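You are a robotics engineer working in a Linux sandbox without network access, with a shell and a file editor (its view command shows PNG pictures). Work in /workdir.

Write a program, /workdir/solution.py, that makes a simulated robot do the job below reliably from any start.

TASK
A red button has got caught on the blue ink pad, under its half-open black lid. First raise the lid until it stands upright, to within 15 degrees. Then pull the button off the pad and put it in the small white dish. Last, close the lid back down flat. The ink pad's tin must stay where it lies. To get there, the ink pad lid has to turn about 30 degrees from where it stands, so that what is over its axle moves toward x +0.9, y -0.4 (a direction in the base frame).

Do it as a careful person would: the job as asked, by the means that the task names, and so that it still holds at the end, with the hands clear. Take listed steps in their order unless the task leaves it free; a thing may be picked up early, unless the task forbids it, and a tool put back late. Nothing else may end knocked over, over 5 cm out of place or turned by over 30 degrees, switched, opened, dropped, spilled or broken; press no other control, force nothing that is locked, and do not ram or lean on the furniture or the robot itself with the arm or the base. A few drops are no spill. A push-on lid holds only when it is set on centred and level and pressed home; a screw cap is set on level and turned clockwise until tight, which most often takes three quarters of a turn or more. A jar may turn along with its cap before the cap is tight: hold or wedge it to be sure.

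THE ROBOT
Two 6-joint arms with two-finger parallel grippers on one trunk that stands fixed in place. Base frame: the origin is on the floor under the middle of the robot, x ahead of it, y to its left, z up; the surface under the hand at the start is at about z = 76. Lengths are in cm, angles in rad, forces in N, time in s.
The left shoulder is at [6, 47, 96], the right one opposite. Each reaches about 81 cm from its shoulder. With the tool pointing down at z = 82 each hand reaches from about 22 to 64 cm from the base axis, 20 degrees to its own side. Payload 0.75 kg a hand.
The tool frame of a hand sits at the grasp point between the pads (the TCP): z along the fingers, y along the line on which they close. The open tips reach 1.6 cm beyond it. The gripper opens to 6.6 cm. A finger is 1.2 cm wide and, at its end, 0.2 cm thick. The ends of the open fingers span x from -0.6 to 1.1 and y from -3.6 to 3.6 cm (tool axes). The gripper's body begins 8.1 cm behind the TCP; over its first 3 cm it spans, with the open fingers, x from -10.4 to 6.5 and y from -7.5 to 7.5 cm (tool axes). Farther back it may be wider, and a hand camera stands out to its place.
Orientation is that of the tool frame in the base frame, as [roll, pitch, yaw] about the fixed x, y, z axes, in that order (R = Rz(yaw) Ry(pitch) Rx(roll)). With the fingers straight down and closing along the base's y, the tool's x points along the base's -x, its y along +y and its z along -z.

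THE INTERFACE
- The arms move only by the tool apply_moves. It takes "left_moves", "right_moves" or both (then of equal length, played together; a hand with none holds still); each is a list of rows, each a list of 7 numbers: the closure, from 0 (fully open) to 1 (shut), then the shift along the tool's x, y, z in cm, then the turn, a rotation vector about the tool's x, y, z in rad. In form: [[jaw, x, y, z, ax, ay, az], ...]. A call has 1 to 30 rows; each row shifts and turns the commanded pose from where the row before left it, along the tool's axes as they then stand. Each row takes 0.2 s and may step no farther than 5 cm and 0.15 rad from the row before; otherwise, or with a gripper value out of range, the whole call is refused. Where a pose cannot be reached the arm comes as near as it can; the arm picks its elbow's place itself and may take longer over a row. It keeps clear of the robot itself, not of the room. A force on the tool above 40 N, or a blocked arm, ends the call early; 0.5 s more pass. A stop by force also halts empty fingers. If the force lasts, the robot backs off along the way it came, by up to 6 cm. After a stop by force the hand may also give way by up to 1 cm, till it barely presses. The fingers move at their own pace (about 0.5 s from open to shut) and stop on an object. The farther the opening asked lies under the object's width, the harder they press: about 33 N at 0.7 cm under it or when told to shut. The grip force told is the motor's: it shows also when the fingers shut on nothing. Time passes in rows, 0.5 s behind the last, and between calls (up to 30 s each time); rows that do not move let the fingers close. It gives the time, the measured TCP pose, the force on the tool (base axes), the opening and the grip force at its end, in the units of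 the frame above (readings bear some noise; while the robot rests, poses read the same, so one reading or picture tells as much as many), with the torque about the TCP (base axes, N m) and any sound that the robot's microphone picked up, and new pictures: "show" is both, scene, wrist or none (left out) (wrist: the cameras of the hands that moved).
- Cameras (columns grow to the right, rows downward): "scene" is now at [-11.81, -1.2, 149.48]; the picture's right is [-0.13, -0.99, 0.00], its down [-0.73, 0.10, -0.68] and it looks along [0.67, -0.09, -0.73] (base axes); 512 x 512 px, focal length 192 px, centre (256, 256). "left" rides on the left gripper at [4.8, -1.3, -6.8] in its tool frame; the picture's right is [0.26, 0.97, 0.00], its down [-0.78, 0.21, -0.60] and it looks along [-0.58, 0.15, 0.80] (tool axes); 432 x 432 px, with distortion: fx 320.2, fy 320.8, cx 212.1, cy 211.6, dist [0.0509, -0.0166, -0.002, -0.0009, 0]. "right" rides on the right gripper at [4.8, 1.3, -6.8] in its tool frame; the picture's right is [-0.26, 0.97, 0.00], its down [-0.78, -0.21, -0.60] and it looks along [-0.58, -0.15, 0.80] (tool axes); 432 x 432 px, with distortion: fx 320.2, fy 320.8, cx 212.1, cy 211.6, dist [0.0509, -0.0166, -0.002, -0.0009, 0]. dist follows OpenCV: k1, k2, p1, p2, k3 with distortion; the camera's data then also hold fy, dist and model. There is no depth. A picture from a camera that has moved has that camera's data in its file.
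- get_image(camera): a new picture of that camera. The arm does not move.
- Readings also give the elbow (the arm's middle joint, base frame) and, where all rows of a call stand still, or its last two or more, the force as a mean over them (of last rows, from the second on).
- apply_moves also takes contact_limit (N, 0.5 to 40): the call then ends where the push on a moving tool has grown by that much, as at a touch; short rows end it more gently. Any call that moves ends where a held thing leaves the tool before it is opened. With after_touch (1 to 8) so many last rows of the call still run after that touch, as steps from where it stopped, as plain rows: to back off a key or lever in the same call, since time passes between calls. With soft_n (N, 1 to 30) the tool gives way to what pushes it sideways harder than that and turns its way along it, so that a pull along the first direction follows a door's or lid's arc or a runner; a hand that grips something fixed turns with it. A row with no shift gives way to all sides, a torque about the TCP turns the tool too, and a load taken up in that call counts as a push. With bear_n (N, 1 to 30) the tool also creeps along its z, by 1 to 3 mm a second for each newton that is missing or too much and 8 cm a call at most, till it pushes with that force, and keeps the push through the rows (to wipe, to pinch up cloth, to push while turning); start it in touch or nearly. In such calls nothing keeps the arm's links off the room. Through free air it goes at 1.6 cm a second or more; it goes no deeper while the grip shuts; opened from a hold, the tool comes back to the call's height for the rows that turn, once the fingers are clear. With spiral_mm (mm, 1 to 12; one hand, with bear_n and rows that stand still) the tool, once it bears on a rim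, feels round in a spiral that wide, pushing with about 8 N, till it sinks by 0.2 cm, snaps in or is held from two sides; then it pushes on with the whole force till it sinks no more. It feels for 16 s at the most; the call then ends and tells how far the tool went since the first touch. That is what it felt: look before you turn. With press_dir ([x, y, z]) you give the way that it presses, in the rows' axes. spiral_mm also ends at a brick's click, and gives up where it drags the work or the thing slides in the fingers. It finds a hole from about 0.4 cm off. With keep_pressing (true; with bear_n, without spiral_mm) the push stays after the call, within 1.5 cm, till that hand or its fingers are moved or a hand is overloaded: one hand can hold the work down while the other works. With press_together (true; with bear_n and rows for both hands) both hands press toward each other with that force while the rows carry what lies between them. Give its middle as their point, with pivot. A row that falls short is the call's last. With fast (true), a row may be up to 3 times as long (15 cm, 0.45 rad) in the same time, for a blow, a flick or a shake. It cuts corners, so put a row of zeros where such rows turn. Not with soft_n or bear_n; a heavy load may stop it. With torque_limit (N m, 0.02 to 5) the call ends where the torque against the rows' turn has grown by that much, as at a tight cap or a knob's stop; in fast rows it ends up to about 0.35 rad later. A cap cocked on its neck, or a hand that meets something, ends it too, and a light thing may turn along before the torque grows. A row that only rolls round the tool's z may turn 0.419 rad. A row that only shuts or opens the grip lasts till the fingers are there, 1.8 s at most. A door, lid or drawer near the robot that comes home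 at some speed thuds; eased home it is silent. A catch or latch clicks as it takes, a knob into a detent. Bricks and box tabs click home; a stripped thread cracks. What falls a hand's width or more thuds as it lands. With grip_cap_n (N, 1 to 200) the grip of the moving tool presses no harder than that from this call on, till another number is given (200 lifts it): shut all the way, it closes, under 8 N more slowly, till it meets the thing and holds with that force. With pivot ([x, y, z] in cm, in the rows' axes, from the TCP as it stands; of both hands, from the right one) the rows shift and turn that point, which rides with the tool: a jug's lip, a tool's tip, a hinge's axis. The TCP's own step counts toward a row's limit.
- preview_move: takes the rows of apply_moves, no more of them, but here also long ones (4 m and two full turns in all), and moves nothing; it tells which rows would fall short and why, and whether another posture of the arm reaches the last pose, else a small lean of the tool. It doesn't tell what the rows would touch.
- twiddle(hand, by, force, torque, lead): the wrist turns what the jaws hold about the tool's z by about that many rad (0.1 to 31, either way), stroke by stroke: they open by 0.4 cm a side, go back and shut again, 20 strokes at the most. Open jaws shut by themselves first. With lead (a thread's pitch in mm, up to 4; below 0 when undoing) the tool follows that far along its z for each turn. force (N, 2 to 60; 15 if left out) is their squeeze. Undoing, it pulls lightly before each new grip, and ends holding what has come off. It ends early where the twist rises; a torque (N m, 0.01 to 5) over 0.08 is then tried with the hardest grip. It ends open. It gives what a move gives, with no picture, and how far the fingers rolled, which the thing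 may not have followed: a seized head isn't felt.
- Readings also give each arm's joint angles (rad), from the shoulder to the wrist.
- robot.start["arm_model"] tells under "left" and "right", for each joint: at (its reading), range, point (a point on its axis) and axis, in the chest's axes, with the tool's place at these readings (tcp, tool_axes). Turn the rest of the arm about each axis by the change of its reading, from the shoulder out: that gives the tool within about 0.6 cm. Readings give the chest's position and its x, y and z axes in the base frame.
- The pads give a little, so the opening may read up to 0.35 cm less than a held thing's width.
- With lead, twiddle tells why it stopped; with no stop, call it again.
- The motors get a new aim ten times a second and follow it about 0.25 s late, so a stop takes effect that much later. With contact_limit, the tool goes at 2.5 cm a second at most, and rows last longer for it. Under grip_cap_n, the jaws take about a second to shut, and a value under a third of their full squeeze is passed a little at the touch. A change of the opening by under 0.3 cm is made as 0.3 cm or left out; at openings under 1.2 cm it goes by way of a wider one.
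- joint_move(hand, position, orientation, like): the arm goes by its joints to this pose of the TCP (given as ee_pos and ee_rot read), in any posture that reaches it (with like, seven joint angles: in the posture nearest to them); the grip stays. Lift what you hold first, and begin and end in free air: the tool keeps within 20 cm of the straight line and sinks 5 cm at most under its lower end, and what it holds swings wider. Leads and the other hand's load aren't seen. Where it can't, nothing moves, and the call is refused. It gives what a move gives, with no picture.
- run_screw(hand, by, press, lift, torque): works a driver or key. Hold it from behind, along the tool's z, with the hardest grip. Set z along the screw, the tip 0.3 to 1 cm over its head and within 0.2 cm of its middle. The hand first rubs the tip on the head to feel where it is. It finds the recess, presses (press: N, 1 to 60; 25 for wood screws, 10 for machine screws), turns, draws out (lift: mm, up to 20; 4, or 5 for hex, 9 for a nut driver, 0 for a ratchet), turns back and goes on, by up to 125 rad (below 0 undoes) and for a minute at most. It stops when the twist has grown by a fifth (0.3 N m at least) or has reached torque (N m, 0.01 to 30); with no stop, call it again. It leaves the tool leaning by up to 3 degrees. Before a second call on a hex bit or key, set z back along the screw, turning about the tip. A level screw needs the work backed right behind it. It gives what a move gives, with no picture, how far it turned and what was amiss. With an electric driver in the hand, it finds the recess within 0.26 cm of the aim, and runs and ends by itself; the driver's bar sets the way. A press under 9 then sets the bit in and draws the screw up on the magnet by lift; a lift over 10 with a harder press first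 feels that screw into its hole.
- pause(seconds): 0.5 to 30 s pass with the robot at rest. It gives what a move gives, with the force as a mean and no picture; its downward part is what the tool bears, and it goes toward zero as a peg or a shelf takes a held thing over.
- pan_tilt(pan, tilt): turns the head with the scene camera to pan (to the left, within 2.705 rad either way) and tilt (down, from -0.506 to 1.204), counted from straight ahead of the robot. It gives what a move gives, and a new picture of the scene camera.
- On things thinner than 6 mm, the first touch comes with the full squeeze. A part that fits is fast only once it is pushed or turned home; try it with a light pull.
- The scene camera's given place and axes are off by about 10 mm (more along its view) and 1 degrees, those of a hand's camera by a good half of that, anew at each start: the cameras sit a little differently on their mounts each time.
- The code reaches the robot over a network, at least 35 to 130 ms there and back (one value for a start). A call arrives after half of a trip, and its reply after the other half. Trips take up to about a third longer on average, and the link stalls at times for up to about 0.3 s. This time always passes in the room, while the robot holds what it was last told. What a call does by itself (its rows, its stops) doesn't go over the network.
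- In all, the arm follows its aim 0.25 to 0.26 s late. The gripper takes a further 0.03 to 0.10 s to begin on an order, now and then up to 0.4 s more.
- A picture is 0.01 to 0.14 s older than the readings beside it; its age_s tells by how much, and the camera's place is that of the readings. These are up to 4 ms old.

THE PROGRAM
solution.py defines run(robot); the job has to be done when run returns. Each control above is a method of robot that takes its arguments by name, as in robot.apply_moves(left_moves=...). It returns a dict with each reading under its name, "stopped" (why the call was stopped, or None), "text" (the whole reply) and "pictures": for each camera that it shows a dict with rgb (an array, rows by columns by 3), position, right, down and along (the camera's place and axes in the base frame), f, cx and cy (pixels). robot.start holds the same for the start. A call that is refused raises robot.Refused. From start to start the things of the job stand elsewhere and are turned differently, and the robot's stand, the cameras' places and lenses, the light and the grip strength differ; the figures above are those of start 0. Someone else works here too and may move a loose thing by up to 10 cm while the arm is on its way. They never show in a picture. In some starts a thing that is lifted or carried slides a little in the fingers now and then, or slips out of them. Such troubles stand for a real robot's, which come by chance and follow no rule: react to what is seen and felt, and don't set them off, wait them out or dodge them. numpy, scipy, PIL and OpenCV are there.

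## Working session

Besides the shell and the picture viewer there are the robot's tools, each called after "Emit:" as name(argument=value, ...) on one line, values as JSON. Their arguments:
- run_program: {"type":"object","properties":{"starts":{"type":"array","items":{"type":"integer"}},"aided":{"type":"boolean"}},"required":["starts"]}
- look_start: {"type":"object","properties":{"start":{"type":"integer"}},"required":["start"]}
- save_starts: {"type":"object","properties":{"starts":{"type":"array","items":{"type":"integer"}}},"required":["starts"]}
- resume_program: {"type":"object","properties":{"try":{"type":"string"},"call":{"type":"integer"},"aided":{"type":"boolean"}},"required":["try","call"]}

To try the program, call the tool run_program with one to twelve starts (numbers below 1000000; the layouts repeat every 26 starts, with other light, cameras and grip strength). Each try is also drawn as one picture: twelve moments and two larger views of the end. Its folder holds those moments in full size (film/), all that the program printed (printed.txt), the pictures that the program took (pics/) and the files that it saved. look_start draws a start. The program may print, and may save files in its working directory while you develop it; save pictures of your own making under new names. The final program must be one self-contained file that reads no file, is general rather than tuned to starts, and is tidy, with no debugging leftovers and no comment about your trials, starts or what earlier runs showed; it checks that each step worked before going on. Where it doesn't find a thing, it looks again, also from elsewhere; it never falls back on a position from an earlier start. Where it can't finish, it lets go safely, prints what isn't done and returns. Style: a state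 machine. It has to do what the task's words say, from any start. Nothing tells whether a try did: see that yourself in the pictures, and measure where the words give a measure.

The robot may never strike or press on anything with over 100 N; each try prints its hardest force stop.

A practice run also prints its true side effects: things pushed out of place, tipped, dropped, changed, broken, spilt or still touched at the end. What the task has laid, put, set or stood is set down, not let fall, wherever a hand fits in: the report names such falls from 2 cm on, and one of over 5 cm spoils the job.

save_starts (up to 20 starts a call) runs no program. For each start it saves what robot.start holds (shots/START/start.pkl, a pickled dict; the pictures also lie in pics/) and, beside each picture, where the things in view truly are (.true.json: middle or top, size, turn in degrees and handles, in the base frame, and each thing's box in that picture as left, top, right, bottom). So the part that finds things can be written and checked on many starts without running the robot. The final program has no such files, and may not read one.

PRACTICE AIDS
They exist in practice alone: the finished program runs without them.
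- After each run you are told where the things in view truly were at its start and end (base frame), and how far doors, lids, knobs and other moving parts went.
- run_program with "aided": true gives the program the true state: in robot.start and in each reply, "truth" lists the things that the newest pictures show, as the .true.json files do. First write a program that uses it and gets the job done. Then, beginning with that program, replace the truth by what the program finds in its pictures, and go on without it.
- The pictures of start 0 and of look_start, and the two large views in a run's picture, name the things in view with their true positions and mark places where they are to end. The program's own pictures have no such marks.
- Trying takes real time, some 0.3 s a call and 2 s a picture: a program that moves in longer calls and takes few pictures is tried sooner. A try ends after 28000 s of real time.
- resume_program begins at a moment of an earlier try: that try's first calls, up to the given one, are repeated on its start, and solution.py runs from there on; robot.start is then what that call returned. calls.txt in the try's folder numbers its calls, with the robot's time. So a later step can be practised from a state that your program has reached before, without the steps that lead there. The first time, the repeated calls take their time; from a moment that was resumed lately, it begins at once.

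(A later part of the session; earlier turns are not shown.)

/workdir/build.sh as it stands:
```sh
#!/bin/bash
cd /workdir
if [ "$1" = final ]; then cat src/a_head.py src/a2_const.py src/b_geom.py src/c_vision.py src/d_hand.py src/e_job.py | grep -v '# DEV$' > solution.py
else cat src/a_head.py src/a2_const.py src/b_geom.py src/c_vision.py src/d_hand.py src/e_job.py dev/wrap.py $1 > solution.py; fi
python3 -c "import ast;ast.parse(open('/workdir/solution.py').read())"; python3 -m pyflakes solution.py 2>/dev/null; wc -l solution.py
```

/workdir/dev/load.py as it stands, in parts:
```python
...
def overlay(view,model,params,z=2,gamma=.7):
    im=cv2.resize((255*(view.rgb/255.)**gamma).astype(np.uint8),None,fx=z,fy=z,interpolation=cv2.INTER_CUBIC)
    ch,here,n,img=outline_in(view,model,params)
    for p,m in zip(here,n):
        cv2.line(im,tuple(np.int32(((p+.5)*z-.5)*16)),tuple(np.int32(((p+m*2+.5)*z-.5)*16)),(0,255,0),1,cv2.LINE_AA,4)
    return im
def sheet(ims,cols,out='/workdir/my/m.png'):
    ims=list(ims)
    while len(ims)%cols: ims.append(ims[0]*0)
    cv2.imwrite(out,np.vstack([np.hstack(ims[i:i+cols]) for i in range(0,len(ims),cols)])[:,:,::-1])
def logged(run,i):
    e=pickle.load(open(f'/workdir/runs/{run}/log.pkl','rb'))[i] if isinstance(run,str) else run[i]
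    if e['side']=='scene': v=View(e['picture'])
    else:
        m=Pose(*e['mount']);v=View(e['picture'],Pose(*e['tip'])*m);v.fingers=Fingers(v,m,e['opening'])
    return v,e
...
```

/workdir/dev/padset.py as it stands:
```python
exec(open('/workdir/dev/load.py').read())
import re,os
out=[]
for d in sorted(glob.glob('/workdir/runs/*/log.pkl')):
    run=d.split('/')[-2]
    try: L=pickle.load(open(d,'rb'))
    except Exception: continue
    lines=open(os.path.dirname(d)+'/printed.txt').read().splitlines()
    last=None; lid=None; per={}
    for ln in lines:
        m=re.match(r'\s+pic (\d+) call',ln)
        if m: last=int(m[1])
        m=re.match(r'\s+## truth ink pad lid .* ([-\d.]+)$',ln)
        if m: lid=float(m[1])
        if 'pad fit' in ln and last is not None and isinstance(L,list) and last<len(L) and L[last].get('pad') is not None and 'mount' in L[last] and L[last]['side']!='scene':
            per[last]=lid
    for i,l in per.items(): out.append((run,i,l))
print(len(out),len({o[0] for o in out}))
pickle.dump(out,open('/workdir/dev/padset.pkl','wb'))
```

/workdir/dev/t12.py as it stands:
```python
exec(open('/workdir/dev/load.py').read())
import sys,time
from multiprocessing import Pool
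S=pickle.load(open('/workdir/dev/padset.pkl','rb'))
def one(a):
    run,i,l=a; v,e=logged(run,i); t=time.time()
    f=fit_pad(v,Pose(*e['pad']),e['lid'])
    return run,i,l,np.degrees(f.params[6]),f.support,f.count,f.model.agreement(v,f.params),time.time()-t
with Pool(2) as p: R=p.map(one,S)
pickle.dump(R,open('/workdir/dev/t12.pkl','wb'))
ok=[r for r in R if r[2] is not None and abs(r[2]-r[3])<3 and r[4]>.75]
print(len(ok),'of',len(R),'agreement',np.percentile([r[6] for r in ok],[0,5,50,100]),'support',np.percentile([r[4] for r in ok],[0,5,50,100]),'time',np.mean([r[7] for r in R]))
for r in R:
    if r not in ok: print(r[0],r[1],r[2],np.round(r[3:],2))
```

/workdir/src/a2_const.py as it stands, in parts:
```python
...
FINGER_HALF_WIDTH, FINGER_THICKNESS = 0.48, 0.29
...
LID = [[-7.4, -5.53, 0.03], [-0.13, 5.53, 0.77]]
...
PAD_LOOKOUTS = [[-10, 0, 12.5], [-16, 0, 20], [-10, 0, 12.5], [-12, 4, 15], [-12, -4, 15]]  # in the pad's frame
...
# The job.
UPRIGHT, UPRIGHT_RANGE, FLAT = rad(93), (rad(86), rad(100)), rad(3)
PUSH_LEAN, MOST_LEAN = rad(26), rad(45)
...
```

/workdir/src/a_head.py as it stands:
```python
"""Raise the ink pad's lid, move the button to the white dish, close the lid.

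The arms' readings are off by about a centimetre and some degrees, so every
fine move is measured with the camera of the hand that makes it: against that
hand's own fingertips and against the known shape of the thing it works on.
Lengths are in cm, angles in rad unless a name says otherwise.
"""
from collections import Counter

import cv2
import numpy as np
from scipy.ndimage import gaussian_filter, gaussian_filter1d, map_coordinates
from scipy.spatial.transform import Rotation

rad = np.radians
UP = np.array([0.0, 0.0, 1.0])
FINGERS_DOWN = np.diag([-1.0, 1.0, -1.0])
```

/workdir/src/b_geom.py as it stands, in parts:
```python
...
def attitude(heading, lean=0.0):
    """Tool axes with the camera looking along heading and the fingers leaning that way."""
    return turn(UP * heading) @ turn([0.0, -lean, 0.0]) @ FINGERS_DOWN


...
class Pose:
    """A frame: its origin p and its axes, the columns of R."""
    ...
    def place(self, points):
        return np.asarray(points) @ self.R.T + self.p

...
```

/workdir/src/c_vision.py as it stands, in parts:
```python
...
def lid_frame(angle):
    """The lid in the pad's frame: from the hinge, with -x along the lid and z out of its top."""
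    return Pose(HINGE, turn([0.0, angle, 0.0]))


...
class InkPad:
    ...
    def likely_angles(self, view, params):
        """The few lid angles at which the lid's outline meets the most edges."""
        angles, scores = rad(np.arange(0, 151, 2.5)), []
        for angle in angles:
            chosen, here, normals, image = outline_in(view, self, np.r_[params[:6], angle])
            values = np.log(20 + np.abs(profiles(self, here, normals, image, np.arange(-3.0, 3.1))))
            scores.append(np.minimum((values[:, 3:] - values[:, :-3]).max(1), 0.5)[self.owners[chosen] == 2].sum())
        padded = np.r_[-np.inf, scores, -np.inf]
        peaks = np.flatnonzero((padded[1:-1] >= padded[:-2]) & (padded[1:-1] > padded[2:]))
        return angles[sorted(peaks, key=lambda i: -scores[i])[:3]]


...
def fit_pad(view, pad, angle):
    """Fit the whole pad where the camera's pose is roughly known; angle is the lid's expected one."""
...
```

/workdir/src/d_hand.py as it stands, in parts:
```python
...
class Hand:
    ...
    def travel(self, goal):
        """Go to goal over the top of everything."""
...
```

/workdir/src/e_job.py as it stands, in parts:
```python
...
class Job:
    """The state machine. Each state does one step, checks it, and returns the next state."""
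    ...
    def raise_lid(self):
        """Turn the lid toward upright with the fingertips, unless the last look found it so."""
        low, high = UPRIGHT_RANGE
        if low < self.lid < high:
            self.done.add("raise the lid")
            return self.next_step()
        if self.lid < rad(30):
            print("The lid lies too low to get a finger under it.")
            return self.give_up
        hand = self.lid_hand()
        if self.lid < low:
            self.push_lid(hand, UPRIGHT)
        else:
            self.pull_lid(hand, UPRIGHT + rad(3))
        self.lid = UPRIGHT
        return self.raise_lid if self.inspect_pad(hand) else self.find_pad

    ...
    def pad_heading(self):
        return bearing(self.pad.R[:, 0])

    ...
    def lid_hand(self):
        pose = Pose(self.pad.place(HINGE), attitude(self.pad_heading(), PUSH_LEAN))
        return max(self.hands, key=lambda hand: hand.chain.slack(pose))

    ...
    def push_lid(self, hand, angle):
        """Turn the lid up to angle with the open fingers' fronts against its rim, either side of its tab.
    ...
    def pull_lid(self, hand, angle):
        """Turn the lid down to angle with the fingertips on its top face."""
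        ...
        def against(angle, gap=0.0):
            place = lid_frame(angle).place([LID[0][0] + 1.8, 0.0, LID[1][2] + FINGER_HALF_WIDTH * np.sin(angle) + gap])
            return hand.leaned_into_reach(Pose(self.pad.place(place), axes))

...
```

```bash
cd /workdir && python3 dev/sum.py 019 | cut -c1-330; grep -v "truth button\|truth white\|sink\|button fit\|dish fit\|route\|fingers" runs/019_start212/printed.txt | sed 's/ lag .*F / F /' | cut -c1-130 | sed -n 8,105p; grep "truth ink pad lid\|^==" runs/019_start213/printed.txt | head -12
```

```text
203: calibrate find_pad raise_lid raise_lid raise_lid find_dish grasp carry set_down find_button .. | y-15 tin 0.0/0.2 lid 92.2/92.6/-0.0 dish 0.1 btn [ 0.3  0.  -0.6] pics 19
      r 0.0 dz 0.15 [ 0.05  0.01 -0.02] 2.05
212: .. grasp carry set_down find_button close_lid close_lid close_lid close_lid close_lid close_lid close_lid close_lid close_lid close_lid close_lid close_lid close_lid close_lid close_lid close_lid give_up | y0 tin 0.0/2.3 lid 106.9/179.7/174.8 dish 0.1 btn [-0.1  0.  -0.6] pics 31
      l 6.0 dz 0.09 [-0.01 -0.    0.09] 2.04
     ! Not done: close the lid
213: calibrate find_pad raise_lid raise_lid raise_lid find_dish grasp carry set_down find_button .. | y-10 tin 0.0/0.3 lid 92.6/106.6/-0.0 dish 0.1 btn [ 0.6  0.6 -0.6] pics 18
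      r 6.0 dz 0.08 [ 0.16  0.11 -0.05] 2.05
        r  4 at [ 22.35 -30.74  90.8 ] err [ 0.35  0.26 -0.2 ] [ 0.4 -0.2 -0. ] F [2 0 8]
    pic 2 call 8 right t None
        r  5 at [ 23.95 -21.66  91.07] err [-0.05  0.04  0.07] [-0.4  0.1 -0.1] F [ -9 -11  -2]
    pic 3 call 10 right t None
== find_pad
        r  5 at [ 26.06 -31.08  96.96] err [ 0.06 -0.08 -0.04] [ 0.1 -0.1  0. ] F [ 2  3 -7]
    pic 4 call 12 scene t 15.8
        l 13 at [28.95  3.34 87.93] err [-0.11 -0.13 -0.57] [ 0.6 -0.5 -0.4] F [-10  20  -2]
    pic 5 call 14 left t None
      pad fit 0.96 331 [-2.02 -1.22  0.32] [-0.21  1.76  0.12 59.14]
      pad [40.78 -0.45 76.  ] -24.2 righting [0.   0.   0.17] [0.53 1.69 0.  ]
== raise_lid
INJECT 104.0
        l 11 at [37.91  0.87 81.22] err [ 0.13 -0.02  0.07] [-0.   0.2  0.4] F [ 1 -3  6]
    pic 6 call 16 left t None
      pad fit 0.98 268 [ 0.37  0.28 -0.25] [ 1.22  0.1   1.51 59.9 ]
      pad [40.19 -0.94 76.  ] -25.7 righting [ 0.    0.   -0.06] [1.68 1.27 0.02]
        l  5 at [38.95 -0.39 81.06] err [-0.16  0.03 -0.14] [ 0.3 -0.2  0. ] F [-12  18   2]
   ## truth ink pad lid [45.4, -2.3, 80.2] None None 106.9
        l 26 at [44.94 -3.3  82.58] err [ 0.03 -0.08  0.1 ] [-0.3 -0.1 -0.1] F [-15  23   1]
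        l  3 at [42.16 -1.81 81.68] err [-0.05  0.11 -0.8 ] [0.8 0.7 0.2] F [ 15 -23  -4]
        l  3 at [42.17 -1.87 87.66] err [ 0.01 -0.07  0.16] [ 0.1 -0.2  0.2] F [ 0  3 -9]
        l  6 at [31.07  3.45 88.51] err [-0.11  0.05  0.01] [-0.5 -0.2 -0.2] F [ 12 -20  -2]
    pic 7 call 22 left t None
      pad fit 0.88 263 [-0.48 -0.08  0.35] [-1.07 -0.17 -1.61 99.75]
      pad [40.85 -0.51 76.  ] -24.1 righting [0.   0.   0.28] [0.64 1.56 0.  ]
== raise_lid
== find_dish
        l 13 at [25.86 30.84 97.41] err [-0.14 -0.16  0.41] [-1.1 -0.4  0.2] F [13 -9  2]
    pic 8 call 24 scene t 44.8
      dish [47.85 16.09 79.1 ] 0.25194804770471196
== grasp
      option left 0.1 0.0 (-24, 6, np.float64(2.761270050019761))
      option right 0.42 inf (6, 18, np.float64(2.1353432195467907))
        l 13 at [34.71  5.03 86.48] err [ 0.02  0.1  -0.8 ] [ 1.1 -0.3 -0.3] F [-11  18   0]
    pic 9 call 26 left t None
      pad fit 0.95 208 [ 0.01  0.7  -0.2 ] [ -1.47  -0.19  -0.2  101.5 ]
      pad [40.64 -0.9  76.  ] -23.9 righting [0.   0.   0.07] [-0.78  1.99 -0.02]
        l  1 at [34.72  4.96 87.51] err [-0.04  0.04  0.01] [0.4 0.3 0. ] F [ -1   1 -10]
        l  4 at [41.71  1.46 87.29] err [-0.05  0.19 -0.21] [-0.1  0.5  0.2] F [-18  22  -3]
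        l  4 at [42.05  1.03 80.32] err [ 0.28 -0.24 -0.03] [ 0.1 -0.1  0.5] F [-17  24   2]
    pic 10 call 31 left t None
        l  6 at [41.4   1.76 77.83] err [-0.37  0.37 -0.49] [ 0.5  0.5 -0.1] F [-5  6  2]
        l  2 at [41.77  1.29 78.65] err [-0.01 -0.1   0.33] [-0.1  0.  -0.2] F [-19  23   1]
        l  1 at [41.81  1.29 78.49] err [ 0.04 -0.09  0.17] [-0.2 -0.2  0.3] F [ 3 -4  5]
    pic 11 call 35 left t None
        l  2 at [41.64  1.55 77.47] err [-0.13  0.13 -0.33] [ 0.2  0.1 -0.6] F [-10  12   2]
   ## truth ink pad lid [45.4, -2.3, 80.2] None None 107.0
    pic 12 call 40 left t None
      LOW left lean 6.0 touch [41.77  1.43 77.3 ] tip [41.6   1.53 77.39] button in tip frame [-0.01 -0.    0.09]
   ## truth ink pad lid [46.9, -2.8, 78.8] None None 137.8
   ## truth ink pad [40.6, 0.1, 76.6] -115.0 0 None
   ## truth ink pad lid [46.9, -2.7, 78.9] None None 136.9
   ## truth ink pad [40.7, 0.3, 76.6] -115.0 0 None
      gripped 2.04 [41.6   1.4  77.39] [-10  13   4]
   ## truth ink pad lid [46.9, -2.7, 78.9] None None 137.0
        l  9 at [41.58  1.36 80.76] err [-0.02 -0.03  0.06] [ 0.1 -0.   0. ] F [ 2 -1 -8]
== carry
        l 16 at [48.4  18.14 82.31] err [ 0.1  -0.25  0.51] [-0.8 -0.5  0. ] F [ 7 -5 -7]
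    pic 13 call 45 left t None
== set_down
        l  3 at [49.21 16.14 80.63] err [-0.27  0.19 -0.39] [0.5 0.3 0.1] F [-18  14   1]
        l  8 at [49.42 15.93 77.69] err [-0.05 -0.03 -0.08] [ 0.1  0.2 -0.1] F [-16  11   4]
        l 11 at [49.53 15.79 81.26] err [ 0.02 -0.03  0.09] [ 0.   0.  -0.1] F [-1  1 -9]
== find_button
        l  3 at [49.56 15.78 87.47] err [ 0.03 -0.01 -0.03] [0. 0. 0.] F [-2  2 -9]
        l  4 at [43.87 21.34 87.68] err [ 0.21 -0.05  0.36] [-0.5 -0.8 -0.1] F [ 17 -13  -1]
    pic 14 call 60 left t None
      in dish? [-0.08 -0.01 -1.9 ]
== close_lid
        l 10 at [31.34  3.35 88.04] err [-0.16  0.2  -0.46] [ 0.9  0.3 -0.1] F [-11  21  -3]
    pic 15 call 62 left t None
      pad fit 0.99 252 [ 0.24 -1.09  0.29] [  1.43   0.78   0.45 143.24]
      pad [40.85 -0.17 76.  ] -24.4 righting [0.   0.   0.33] [0.84 2.12 0.01]
        l 10 at [50.69 -4.53 87.4 ] err [ 0.13  0.04 -0.1 ] [0.4 0.3 0.2] F [-19  22   1]
   ## truth ink pad lid [46.4, -2.4, 76.4] None None 177.5
   ## truth ink pad [39.6, 0.6, 76.7] -114.0 1 None
        l  5 at [50.76 -4.57 77.39] err [0.2  0.   0.48] [-0.5 -0.8  0. ] F [-10  12   7]
   ## truth ink pad lid [45.9, -2.2, 76.4] None None 179.7
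   ## truth ink pad [39.0, 0.7, 76.7] -113.0 1 None
        l  3 at [49.98 -4.25 77.38] err [-0.03  0.07 -0.33] [-0.2  0.3 -0.2] F [-4  6 -8]
   ## truth ink pad lid [45.2, -1.9, 76.5] None None 174.8
   ## truth ink pad [38.3, 0.8, 76.6] -112.0 0 None
        l 41 at [40.53 -0.27 81.22] err [-0.1  -0.21  0.35] [-0.2 -0.3 -0.3] F [ 18 -24  -2]
        l  5 at [41.73 -0.5  82.57] err [0.05 0.04 0.07] [-0.1  0.1 -0.4] F [-14  18  -3]
== close_lid
        l  3 at [41.9  -0.44 87.08] err [ 0.17  0.06 -0.42] [ 0.5 -0.1  0.1] F [ 21 -26   0]
        l  5 at [31.81  3.88 88.81] err [ 0.07 -0.08  0.31] [-0.5 -0.4 -0.1] F [ 13 -20  -3]
    pic 16 call 73 left t None
      pad fit 0.78 253 [2.43 1.07 0.02] [ 0.35  0.09 -3.22 85.06]
      pad [38.44  0.47 76.  ] -21.2 righting [0.   0.   0.35] [1.2  2.06 0.02]
        l  7 at [45.38 -1.9  87.05] err [-0.06  0.35 -0.45] [ 0.7  0.4 -0. ] F [-16  20   0]
        l  2 at [45.46 -2.18 82.52] err [ 0.02  0.06 -0.22] [0.1 0.1 0. ] F [-18  22   2]
        l  3 at [44.61 -1.96 82.81] err [ 0.1  -0.08  0.15] [-0.1 -0.1  0.1] F [ 17 -19  -5]
        l 21 at [38.51  0.33 81.95] err [ 0.29 -0.22  1.09] [-0.9 -0.9  0.2] F [ 14 -19   1]
        l  3 at [39.15  0.3  81.6 ] err [-0.15  0.16 -0.91] [ 1.   0.5 -0.4] F [ 18 -26  -4]
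== close_lid
        l  3 at [39.08  0.4  87.3 ] err [-0.06  0.1  -0.2 ] [0.4 0.2 0.2] F [ -1   4 -10]
== calibrate
   ## truth ink pad lid [42.6, -11.0, 80.3] None None 59.7
== find_pad
== raise_lid
   ## truth ink pad lid [45.4, -12.3, 80.2] None None 106.6
== raise_lid
   ## truth ink pad lid [44.6, -11.9, 80.5] None None 92.6
== raise_lid
== find_dish
== grasp
   ## truth ink pad lid [44.7, -11.9, 80.5] None None 92.7
   ## truth ink pad lid [44.7, -11.9, 80.5] None None 92.8
```

```bash
cd /workdir && cat > dev/t20.py <<'E'
exec(open('/workdir/dev/load.py').read())
L=pickle.load(open('/workdir/runs/019_start212/log.pkl','rb')); ims=[]
for i in (7,9,15,16):
    v,e=logged(L,i); f=fit_pad(v,Pose(*e['pad']),e['lid']); print(f.support,f.count,np.degrees(f.params[6]))
    ims.append(overlay(v,f.model,f.params,z=1,gamma=.6))
for i in (11,12): ims.append((255*(L[i]['picture']['rgb']/255.)**.6).astype(np.uint8))
sheet(ims,3)
E
python3 dev/t20.py; ls runs/019_start212/film; sed -n 36,46p runs/019_start212/calls.txt; sed -n '/pic 11/,/== carry/p' runs/019_start212/printed.txt | cut -c1-150
```

```text
0.8766666666666667 263 99.74850031508637
0.9497716894977168 208 101.50201766183409
0.9882352941176471 252 143.24338302721242
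0.7760736196319018 253 85.06239742011338
00_0s.png
01_24s.png
02_45s.png
03_68s.png
04_94s.png
05_128s.png
06_154s.png
07_193s.png
08_242s.png
09_301s.png
10_361s.png
11_429s.png
36 63.9 s apply_moves
37 64.9 s apply_moves
38 65.9 s apply_moves
39 66.7 s apply_moves
40 66.8 s get_image
41 68.1 s apply_moves
42 70.0 s apply_moves
43 72.7 s apply_moves
44 77.0 s apply_moves
45 77.0 s get_image
46 79.7 s apply_moves
    pic 11 call 35 left t None
      button fit 1.0 90 [41.59  1.51 77.35] [-2.14  0.93]
        l  2 at [41.64  1.55 77.47] err [-0.13  0.13 -0.33] [ 0.2  0.1 -0.6] lag [ 4 -5 -4 -1  6  3] ways [-1  1  1  0 -1 -1] open 3.17 F [-10  12   2
        sink 0.07 behind 0.08 at [41.59  1.54 77.4 ] to 77.30 F [-9 13  5]
        sink 0.00 behind 0.23 at [41.6   1.54 77.4 ] to 77.30 F [-7  9  6]
   ## truth ink pad lid [45.4, -2.3, 80.2] None None 107.0
    pic 12 call 40 left t None
      button fit 0.94 85 [41.62  1.52 77.31] [-2.64  1.19]
      LOW left lean 6.0 touch [41.77  1.43 77.3 ] tip [41.6   1.53 77.39] button in tip frame [-0.01 -0.    0.09]
   ## truth ink pad lid [46.9, -2.8, 78.8] None None 137.8
   ## truth button [41.7, 2.2, 77.4] -173.0 0 None
   ## truth ink pad [40.6, 0.1, 76.6] -115.0 0 None
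   ## truth ink pad lid [46.9, -2.7, 78.9] None None 136.9
   ## truth button [41.6, 2.0, 77.4] -174.0 1 None
   ## truth ink pad [40.7, 0.3, 76.6] -115.0 0 None
      gripped 2.04 [41.6   1.4  77.39] [-10  13   4]
   ## truth ink pad lid [46.9, -2.7, 78.9] None None 137.0
   ## truth button [41.6, 1.9, 80.8] -174.0 1 None
        l  9 at [41.58  1.36 80.76] err [-0.02 -0.03  0.06] [ 0.1 -0.   0. ] lag [ 0 42  0 -3  6  1] ways [ 1 -1 -1  0  1  1] open 2.04 F [ 2 -1 -8]
== carry
```

View /workdir/my/m.png

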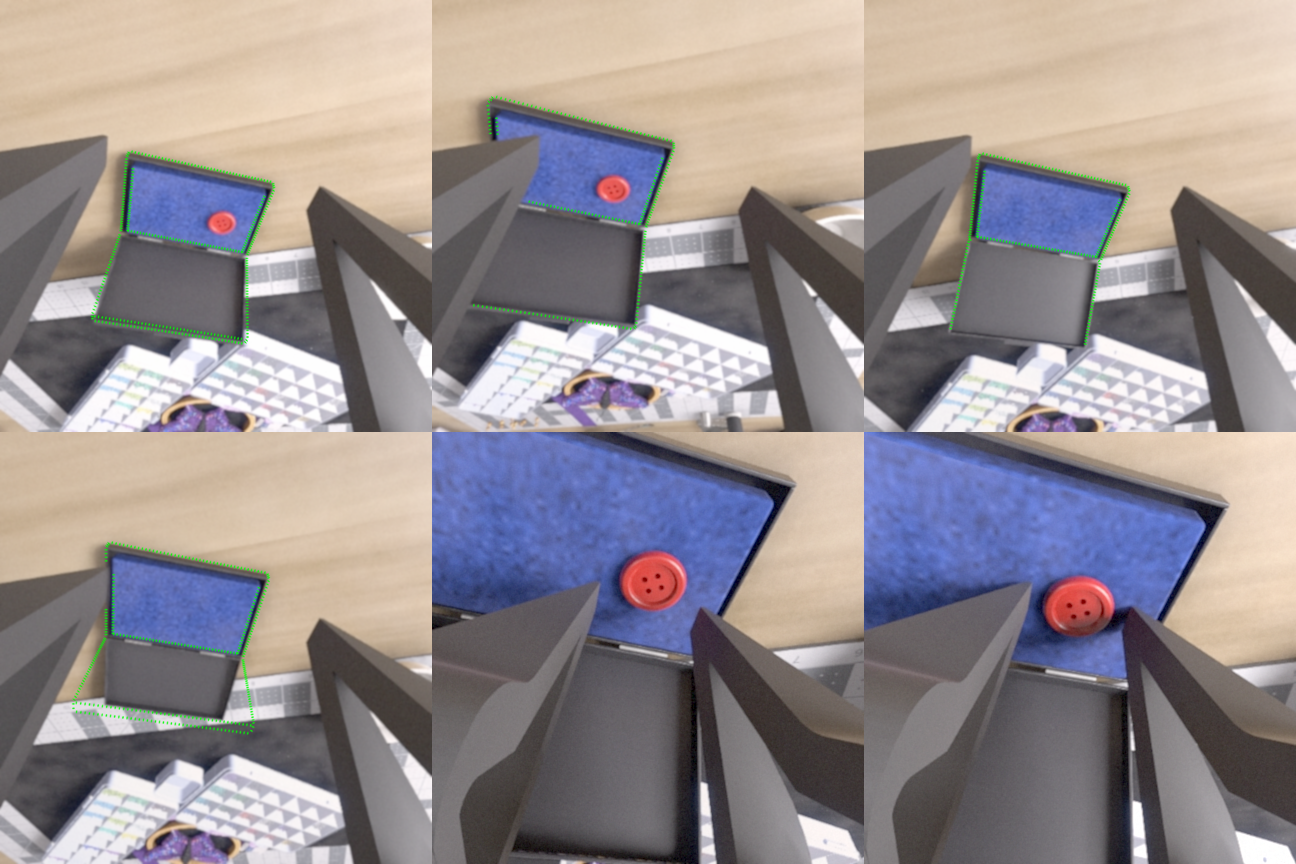

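```bash
cd /workdir && cat > solution.py <<'E'
def run(robot):
    def show(tag, r):
        print(tag, r.get("time_s"), r["left_ee_pos"], r["left_gripper_width"], r["left_ft_force"], [(t["name"][-6:], t["centre"], t.get("now"), t.get("tilt")) for t in r.get("truth") or [] if t["name"] in ("ink pad", "ink pad lid", "button")])
    show("start", robot.start)
    show("pause", robot.pause(seconds=3))
    c0 = 1 - robot.start["left_gripper_width"] / 6.6; c1 = 1 - 2.59 / 6.6
    show("close", robot.apply_moves(left_moves=[[c, 0, 0, 0, 0, 0, 0] for c in ((c0 + c1) / 2, c1, c1)], grip_cap_n=20.0))
    show("pause", robot.pause(seconds=1))
E
```

```text
(no output)
```

Emit:
resume_program(try="019_start212", call=40, aided=true)

```text
start 212: the program ran to its end; ended at 73 s after 3 calls; force stops 0; side effects: button red is still touched; ink pad is still touched; picture: runs/020_start212/film.png
truly, at the start (base frame, cm): ink pad lid middle [42.6, -1.0, 80.3], turned to 59.7 degrees (shut 0.0, open 180.0); button middle [41.6, 2.1, 77.4], turned -173.0 degrees; bead dish top [49.5, 16.3, 77.0], turned -90.0 degrees; ink pad middle [40.5, 0.0, 76.6], turned -115.0 degrees; white bead dish middle [49.5, 16.3, 77.8], turned -90.0 degrees; small findings box lid middle [60.1, -4.8, 78.1], turned 137.0 degrees; small findings box middle [60.1, -4.8, 77.3], turned 137.0 degrees; coral floss skein middle [49.5, 41.2, 76.7], turned -92.0 degrees; teal floss skein middle [51.9, 41.0, 76.7], turned -89.0 degrees; yellow floss skein middle [54.3, 40.8, 76.7], turned -90.0 degrees; floss tray middle [54.5, 41.0, 77.1], turned -90.0 degrees; black felt sheet middle [67.4, -4.8, 76.4], turned -90.0 degrees
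truly, at the end (base frame, cm): ink pad lid middle [46.8, -2.7, 78.9], turned to 137.0 degrees (shut 0.0, open 180.0); button middle [41.7, 2.2, 77.4], turned -173.0 degrees; bead dish top [49.5, 16.3, 77.0], turned -90.0 degrees; ink pad middle [40.6, 0.2, 76.6], turned -115.0 degrees; white bead dish middle [49.5, 16.3, 77.8], turned -90.0 degrees; seed bead organiser lid middle [67.8, 4.0, 78.6], turned to -0.0 degrees (shut 0.0, open 180.0); seed bead organiser middle [67.9, 4.0, 77.5], turned 47.0 degrees; black felt sheet middle [67.4, -4.8, 76.4], turned -90.0 degrees; grid mat middle [70.8, -5.0, 76.1], turned -90.0 degrees; lilac floss skein middle [72.9, -2.5, 77.4], turned -91.0 degrees; cut bead organiser lid middle [69.7, -17.3, 78.6], turned to -0.0 degrees (shut 0.0, open 180.0); cut bead organiser middle [69.8, -17.2, 77.5], turned 137.0 degrees; embroidery hoop inner ring middle [77.1, -6.8, 76.9], turned -93.0 degrees; embroidery hoop outer ring middle [77.8, -6.8, 76.9], turned -93.0 degrees; beaded felt butterfly middle [77.8, -8.5, 77.7], turned -90.0 degrees; tailor's chalk middle [56.2, -39.3, 76.3], turned -55.0 degrees
truly, parts that move: ink pad lid turns from 0 (shut) to 180 (open) degrees: 59.7 at the start, 59.7 to 137.8 on the way, 137 at the end; seed bead organiser lid turns from 0 (shut) to 180 (open) degrees: -0 at the start, -0 to -0 on the way, -0 at the end; cut bead organiser lid turns from 0 (shut) to 180 (open) degrees: -0 at the start, -0 to -0 on the way, -0 at the end
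start 66.8 [41.77, 1.41, 78.95] 3.15 [-7.2, 11.4, 5.9] [('ad lid', [45.4, -2.3, 80.2], 107.0, None), ('button', [41.6, 2.1, 77.4], None, 0), ('nk pad', [40.5, 0.0, 76.6], None, 0)]
pause 70.3 [41.78, 1.39, 78.95] 3.15 [-6.4, 9.4, 4.9] [('ad lid', [45.4, -2.3, 80.2], 107.3, None), ('button', [41.6, 2.1, 77.4], None, 0), ('nk pad', [40.5, 0.0, 76.6], None, 0)]
close 71.5 [41.76, 1.32, 78.95] 2.56 [-4.1, 5.8, 2.5] [('ad lid', [46.9, -2.7, 78.9], 137.8, None), ('button', [41.7, 2.2, 77.4], None, 0), ('nk pad', [40.6, 0.2, 76.6], None, 0)]
pause 73.1 [41.76, 1.32, 78.95] 2.56 [-3.1, 5.1, 3.1] [('ad lid', [46.8, -2.7, 78.9], 137.0, None), ('button', [41.7, 2.2, 77.4], None, 0), ('nk pad', [40.6, 0.2, 76.6], None, 0)]
```

```bash
cd /workdir && cat > dev/inj_hold.py <<'E'

def raise_lid(self):
    hand = self.lid_hand(); self.visits["raise_lid"] = 9
    for a in (85, 100, 108, 114, 120, 128):
        self.push_lid(hand, rad(a)); r = self.robot.pause(seconds=2)
        self.lid = rad(a); hand.travel(Pose(self.pad.place(PAD_LOOKOUTS[0]), attitude(self.pad_heading())))
        r = self.robot.get_image(camera=hand.side)
        now = [t["now"] for t in r["truth"] if t["name"] == "ink pad lid"][0]; print("HOLD", a, now); self.lid = rad(now)
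        if now > 130: break
    return self.withdraw
Job.raise_lid = raise_lid
E
./build.sh dev/inj_hold.py
```

```text
1282 solution.py
```

Emit:
run_program(starts=[212], aided=true)

```text
start 212: the program ran to its end; ended at 69 s after 39 calls; force stops 0; side effects: none; picture: runs/021_start212/film.png
truly, at the start (base frame, cm): ink pad lid middle [42.6, -1.0, 80.3], turned to 59.7 degrees (shut 0.0, open 180.0); button middle [41.6, 2.1, 77.4], turned -173.0 degrees; bead dish top [49.5, 16.3, 77.0], turned -90.0 degrees; ink pad middle [40.5, 0.0, 76.6], turned -115.0 degrees; white bead dish middle [49.5, 16.3, 77.8], turned -90.0 degrees; small findings box lid middle [60.1, -4.8, 78.1], turned 137.0 degrees; small findings box middle [60.1, -4.8, 77.3], turned 137.0 degrees; coral floss skein middle [49.5, 41.2, 76.7], turned -92.0 degrees; teal floss skein middle [51.9, 41.0, 76.7], turned -89.0 degrees; yellow floss skein middle [54.3, 40.8, 76.7], turned -90.0 degrees; floss tray middle [54.5, 41.0, 77.1], turned -90.0 degrees; black felt sheet middle [67.4, -4.8, 76.4], turned -90.0 degrees
truly, at the end (base frame, cm): ink pad lid middle [47.5, -3.4, 76.5], turned to 179.7 degrees (shut 0.0, open 180.0); button middle [42.0, 2.0, 77.5], turned -175.0 degrees; bead dish top [49.5, 16.3, 77.0], turned -90.0 degrees; coral floss skein middle [49.5, 41.2, 76.7], turned -92.0 degrees; white bead dish middle [49.5, 16.3, 77.8], turned -90.0 degrees; teal floss skein middle [51.9, 41.0, 76.7], turned -89.0 degrees; yellow floss skein middle [54.3, 40.8, 76.7], turned -90.0 degrees; floss tray middle [54.5, 41.0, 77.1], turned -90.0 degrees; tailor's chalk middle [56.2, -39.3, 76.3], turned -55.0 degrees; ink pad middle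 [40.8, 0.0, 76.7], turned -117.0 degrees
truly, parts that move: ink pad lid turns from 0 (shut) to 180 (open) degrees: 59.7 at the start, 59.7 to 179.7 on the way, 179.7 at the end; seed bead organiser lid turns from 0 (shut) to 180 (open) degrees: -0 at the start, -0 to -0 on the way, -0 at the end; cut bead organiser lid turns from 0 (shut) to 180 (open) degrees: -0 at the start, -0 to -0 on the way, -0 at the end
```

```bash
cd /workdir && grep "HOLD\|truth ink" runs/021_start212/printed.txt
```

```text
   ## truth ink pad lid [42.6, -1.0, 80.3] None None 59.7
   ## truth ink pad [40.5, 0.0, 76.6] -115.0 0 None
   ## truth ink pad lid [44.3, -1.8, 80.5] None None 88.3
HOLD 85 88.3
   ## truth ink pad lid [45.2, -2.2, 80.3] None None 103.5
   ## truth ink pad lid [45.2, -2.2, 80.3] None None 103.6
HOLD 100 103.6
   ## truth ink pad lid [47.5, -3.4, 76.5] None None 179.7
   ## truth ink pad [40.8, 0.0, 76.7] -117.0 1 None
HOLD 108 179.7
```

```bash
cd /workdir && python3 - <<'E'
s=open('src/a2_const.py').read()
s=s.replace("UPRIGHT, UPRIGHT_RANGE, FLAT = rad(93), (rad(86), rad(100)), rad(3)","UPRIGHT, UPRIGHT_RANGE, FLAT = rad(91), (rad(84), rad(97)), rad(3)\nLOWEST_PUSH, FARTHEST_PULL = rad(30), rad(152)  # of the lid: beyond these no finger fits under it")
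open('src/a2_const.py','w').write(s)
s=open('src/c_vision.py').read()
s=s.replace("np.arange(0, 151, 2.5)","np.arange(0, 181, 2.5)")
open('src/c_vision.py','w').write(s)
s=open('src/e_job.py').read()
s=s.replace('''        if self.lid < rad(30):
            print("The lid lies too low to get a finger under it.")''','''        if not LOWEST_PUSH < self.lid < FARTHEST_PULL:
            print("The lid lies too low to get a finger under it.")''')
s=s.replace('''            return self.withdraw
        self.pull_lid(''','''            return self.withdraw
        if self.lid > FARTHEST_PULL:
            print("The lid has fallen too far open to get a finger under it.")
            return self.give_up
        self.pull_lid(''')
s=s.replace('''            place = lid_frame(angle).place([LID[0][0] + 1.8, 0.0, LID[1][2] + FINGER_HALF_WIDTH * np.sin(angle) + gap])
''','''            edge, slant = lid_frame(angle).place([LID[0][0], 0.0, LID[1][2]]), min(angle, rad(90))
            place = edge + lid_frame(slant).R @ [1.8, 0.0, FINGER_HALF_WIDTH * np.sin(slant) + gap]
''')
open('src/e_job.py','w').write(s)
E
sed -i "s#glob.glob('/workdir/runs/\*/log.pkl')#glob.glob('/workdir/runs/01*/log.pkl')#" dev/padset.py; python3 dev/padset.py; timeout 560 python3 dev/t12.py | cut -c1-100 | grep -v "start212 \(1[89]\|2[0-9]\)"
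```

```text
265 49
243 of 265 agreement [0.88 0.89 0.92 1.  ] support [0.85 0.88 0.92 1.  ] time 1.4943317395336224
014_start109 10 94.0 [ 89.04   0.83 193.     0.9    1.31]
018_start203 9 100.9 [ 95.43   0.89 211.     0.91   1.21]
018_start210 7 94.4 [ 99.14   0.97 224.     0.89   1.79]
019_start212 7 106.9 [ 99.75   0.88 263.     0.91   1.94]
019_start212 9 106.9 [101.5    0.95 208.     0.89   1.66]
019_start212 15 137.0 [143.24   0.99 252.     1.     1.99]
019_start212 16 174.8 [178.65   0.98 230.     1.     1.68]
019_start212 17 174.8 [ 73.41   0.77 264.     1.     1.46]
019_start212 30 174.8 [ 73.28   0.76 262.     1.     1.37]
019_start213 7 106.6 [101.54   0.92 277.     0.92   1.7 ]
```

```bash
cd /workdir && ls && cat build.sh && wc -l src/*.py dev/wrap.py
```

```text
build.sh
dev
my
pics
runs
shots
solution.py
src
start0
tab.py
#!/bin/bash
cd /workdir
if [ "$1" = final ]; then cat src/a_head.py src/a2_const.py src/b_geom.py src/c_vision.py src/d_hand.py src/e_job.py | grep -v '# DEV$' > solution.py
else cat src/a_head.py src/a2_const.py src/b_geom.py src/c_vision.py src/d_hand.py src/e_job.py dev/wrap.py $1 > solution.py; fi
python3 -c "import ast;ast.parse(open('/workdir/solution.py').read())"; python3 -m pyflakes solution.py 2>/dev/null; wc -l solution.py
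   46 src/a2_const.py
   18 src/a_head.py
  113 src/b_geom.py
  410 src/c_vision.py
  172 src/d_hand.py
  484 src/e_job.py
   33 dev/wrap.py
 1276 total
```

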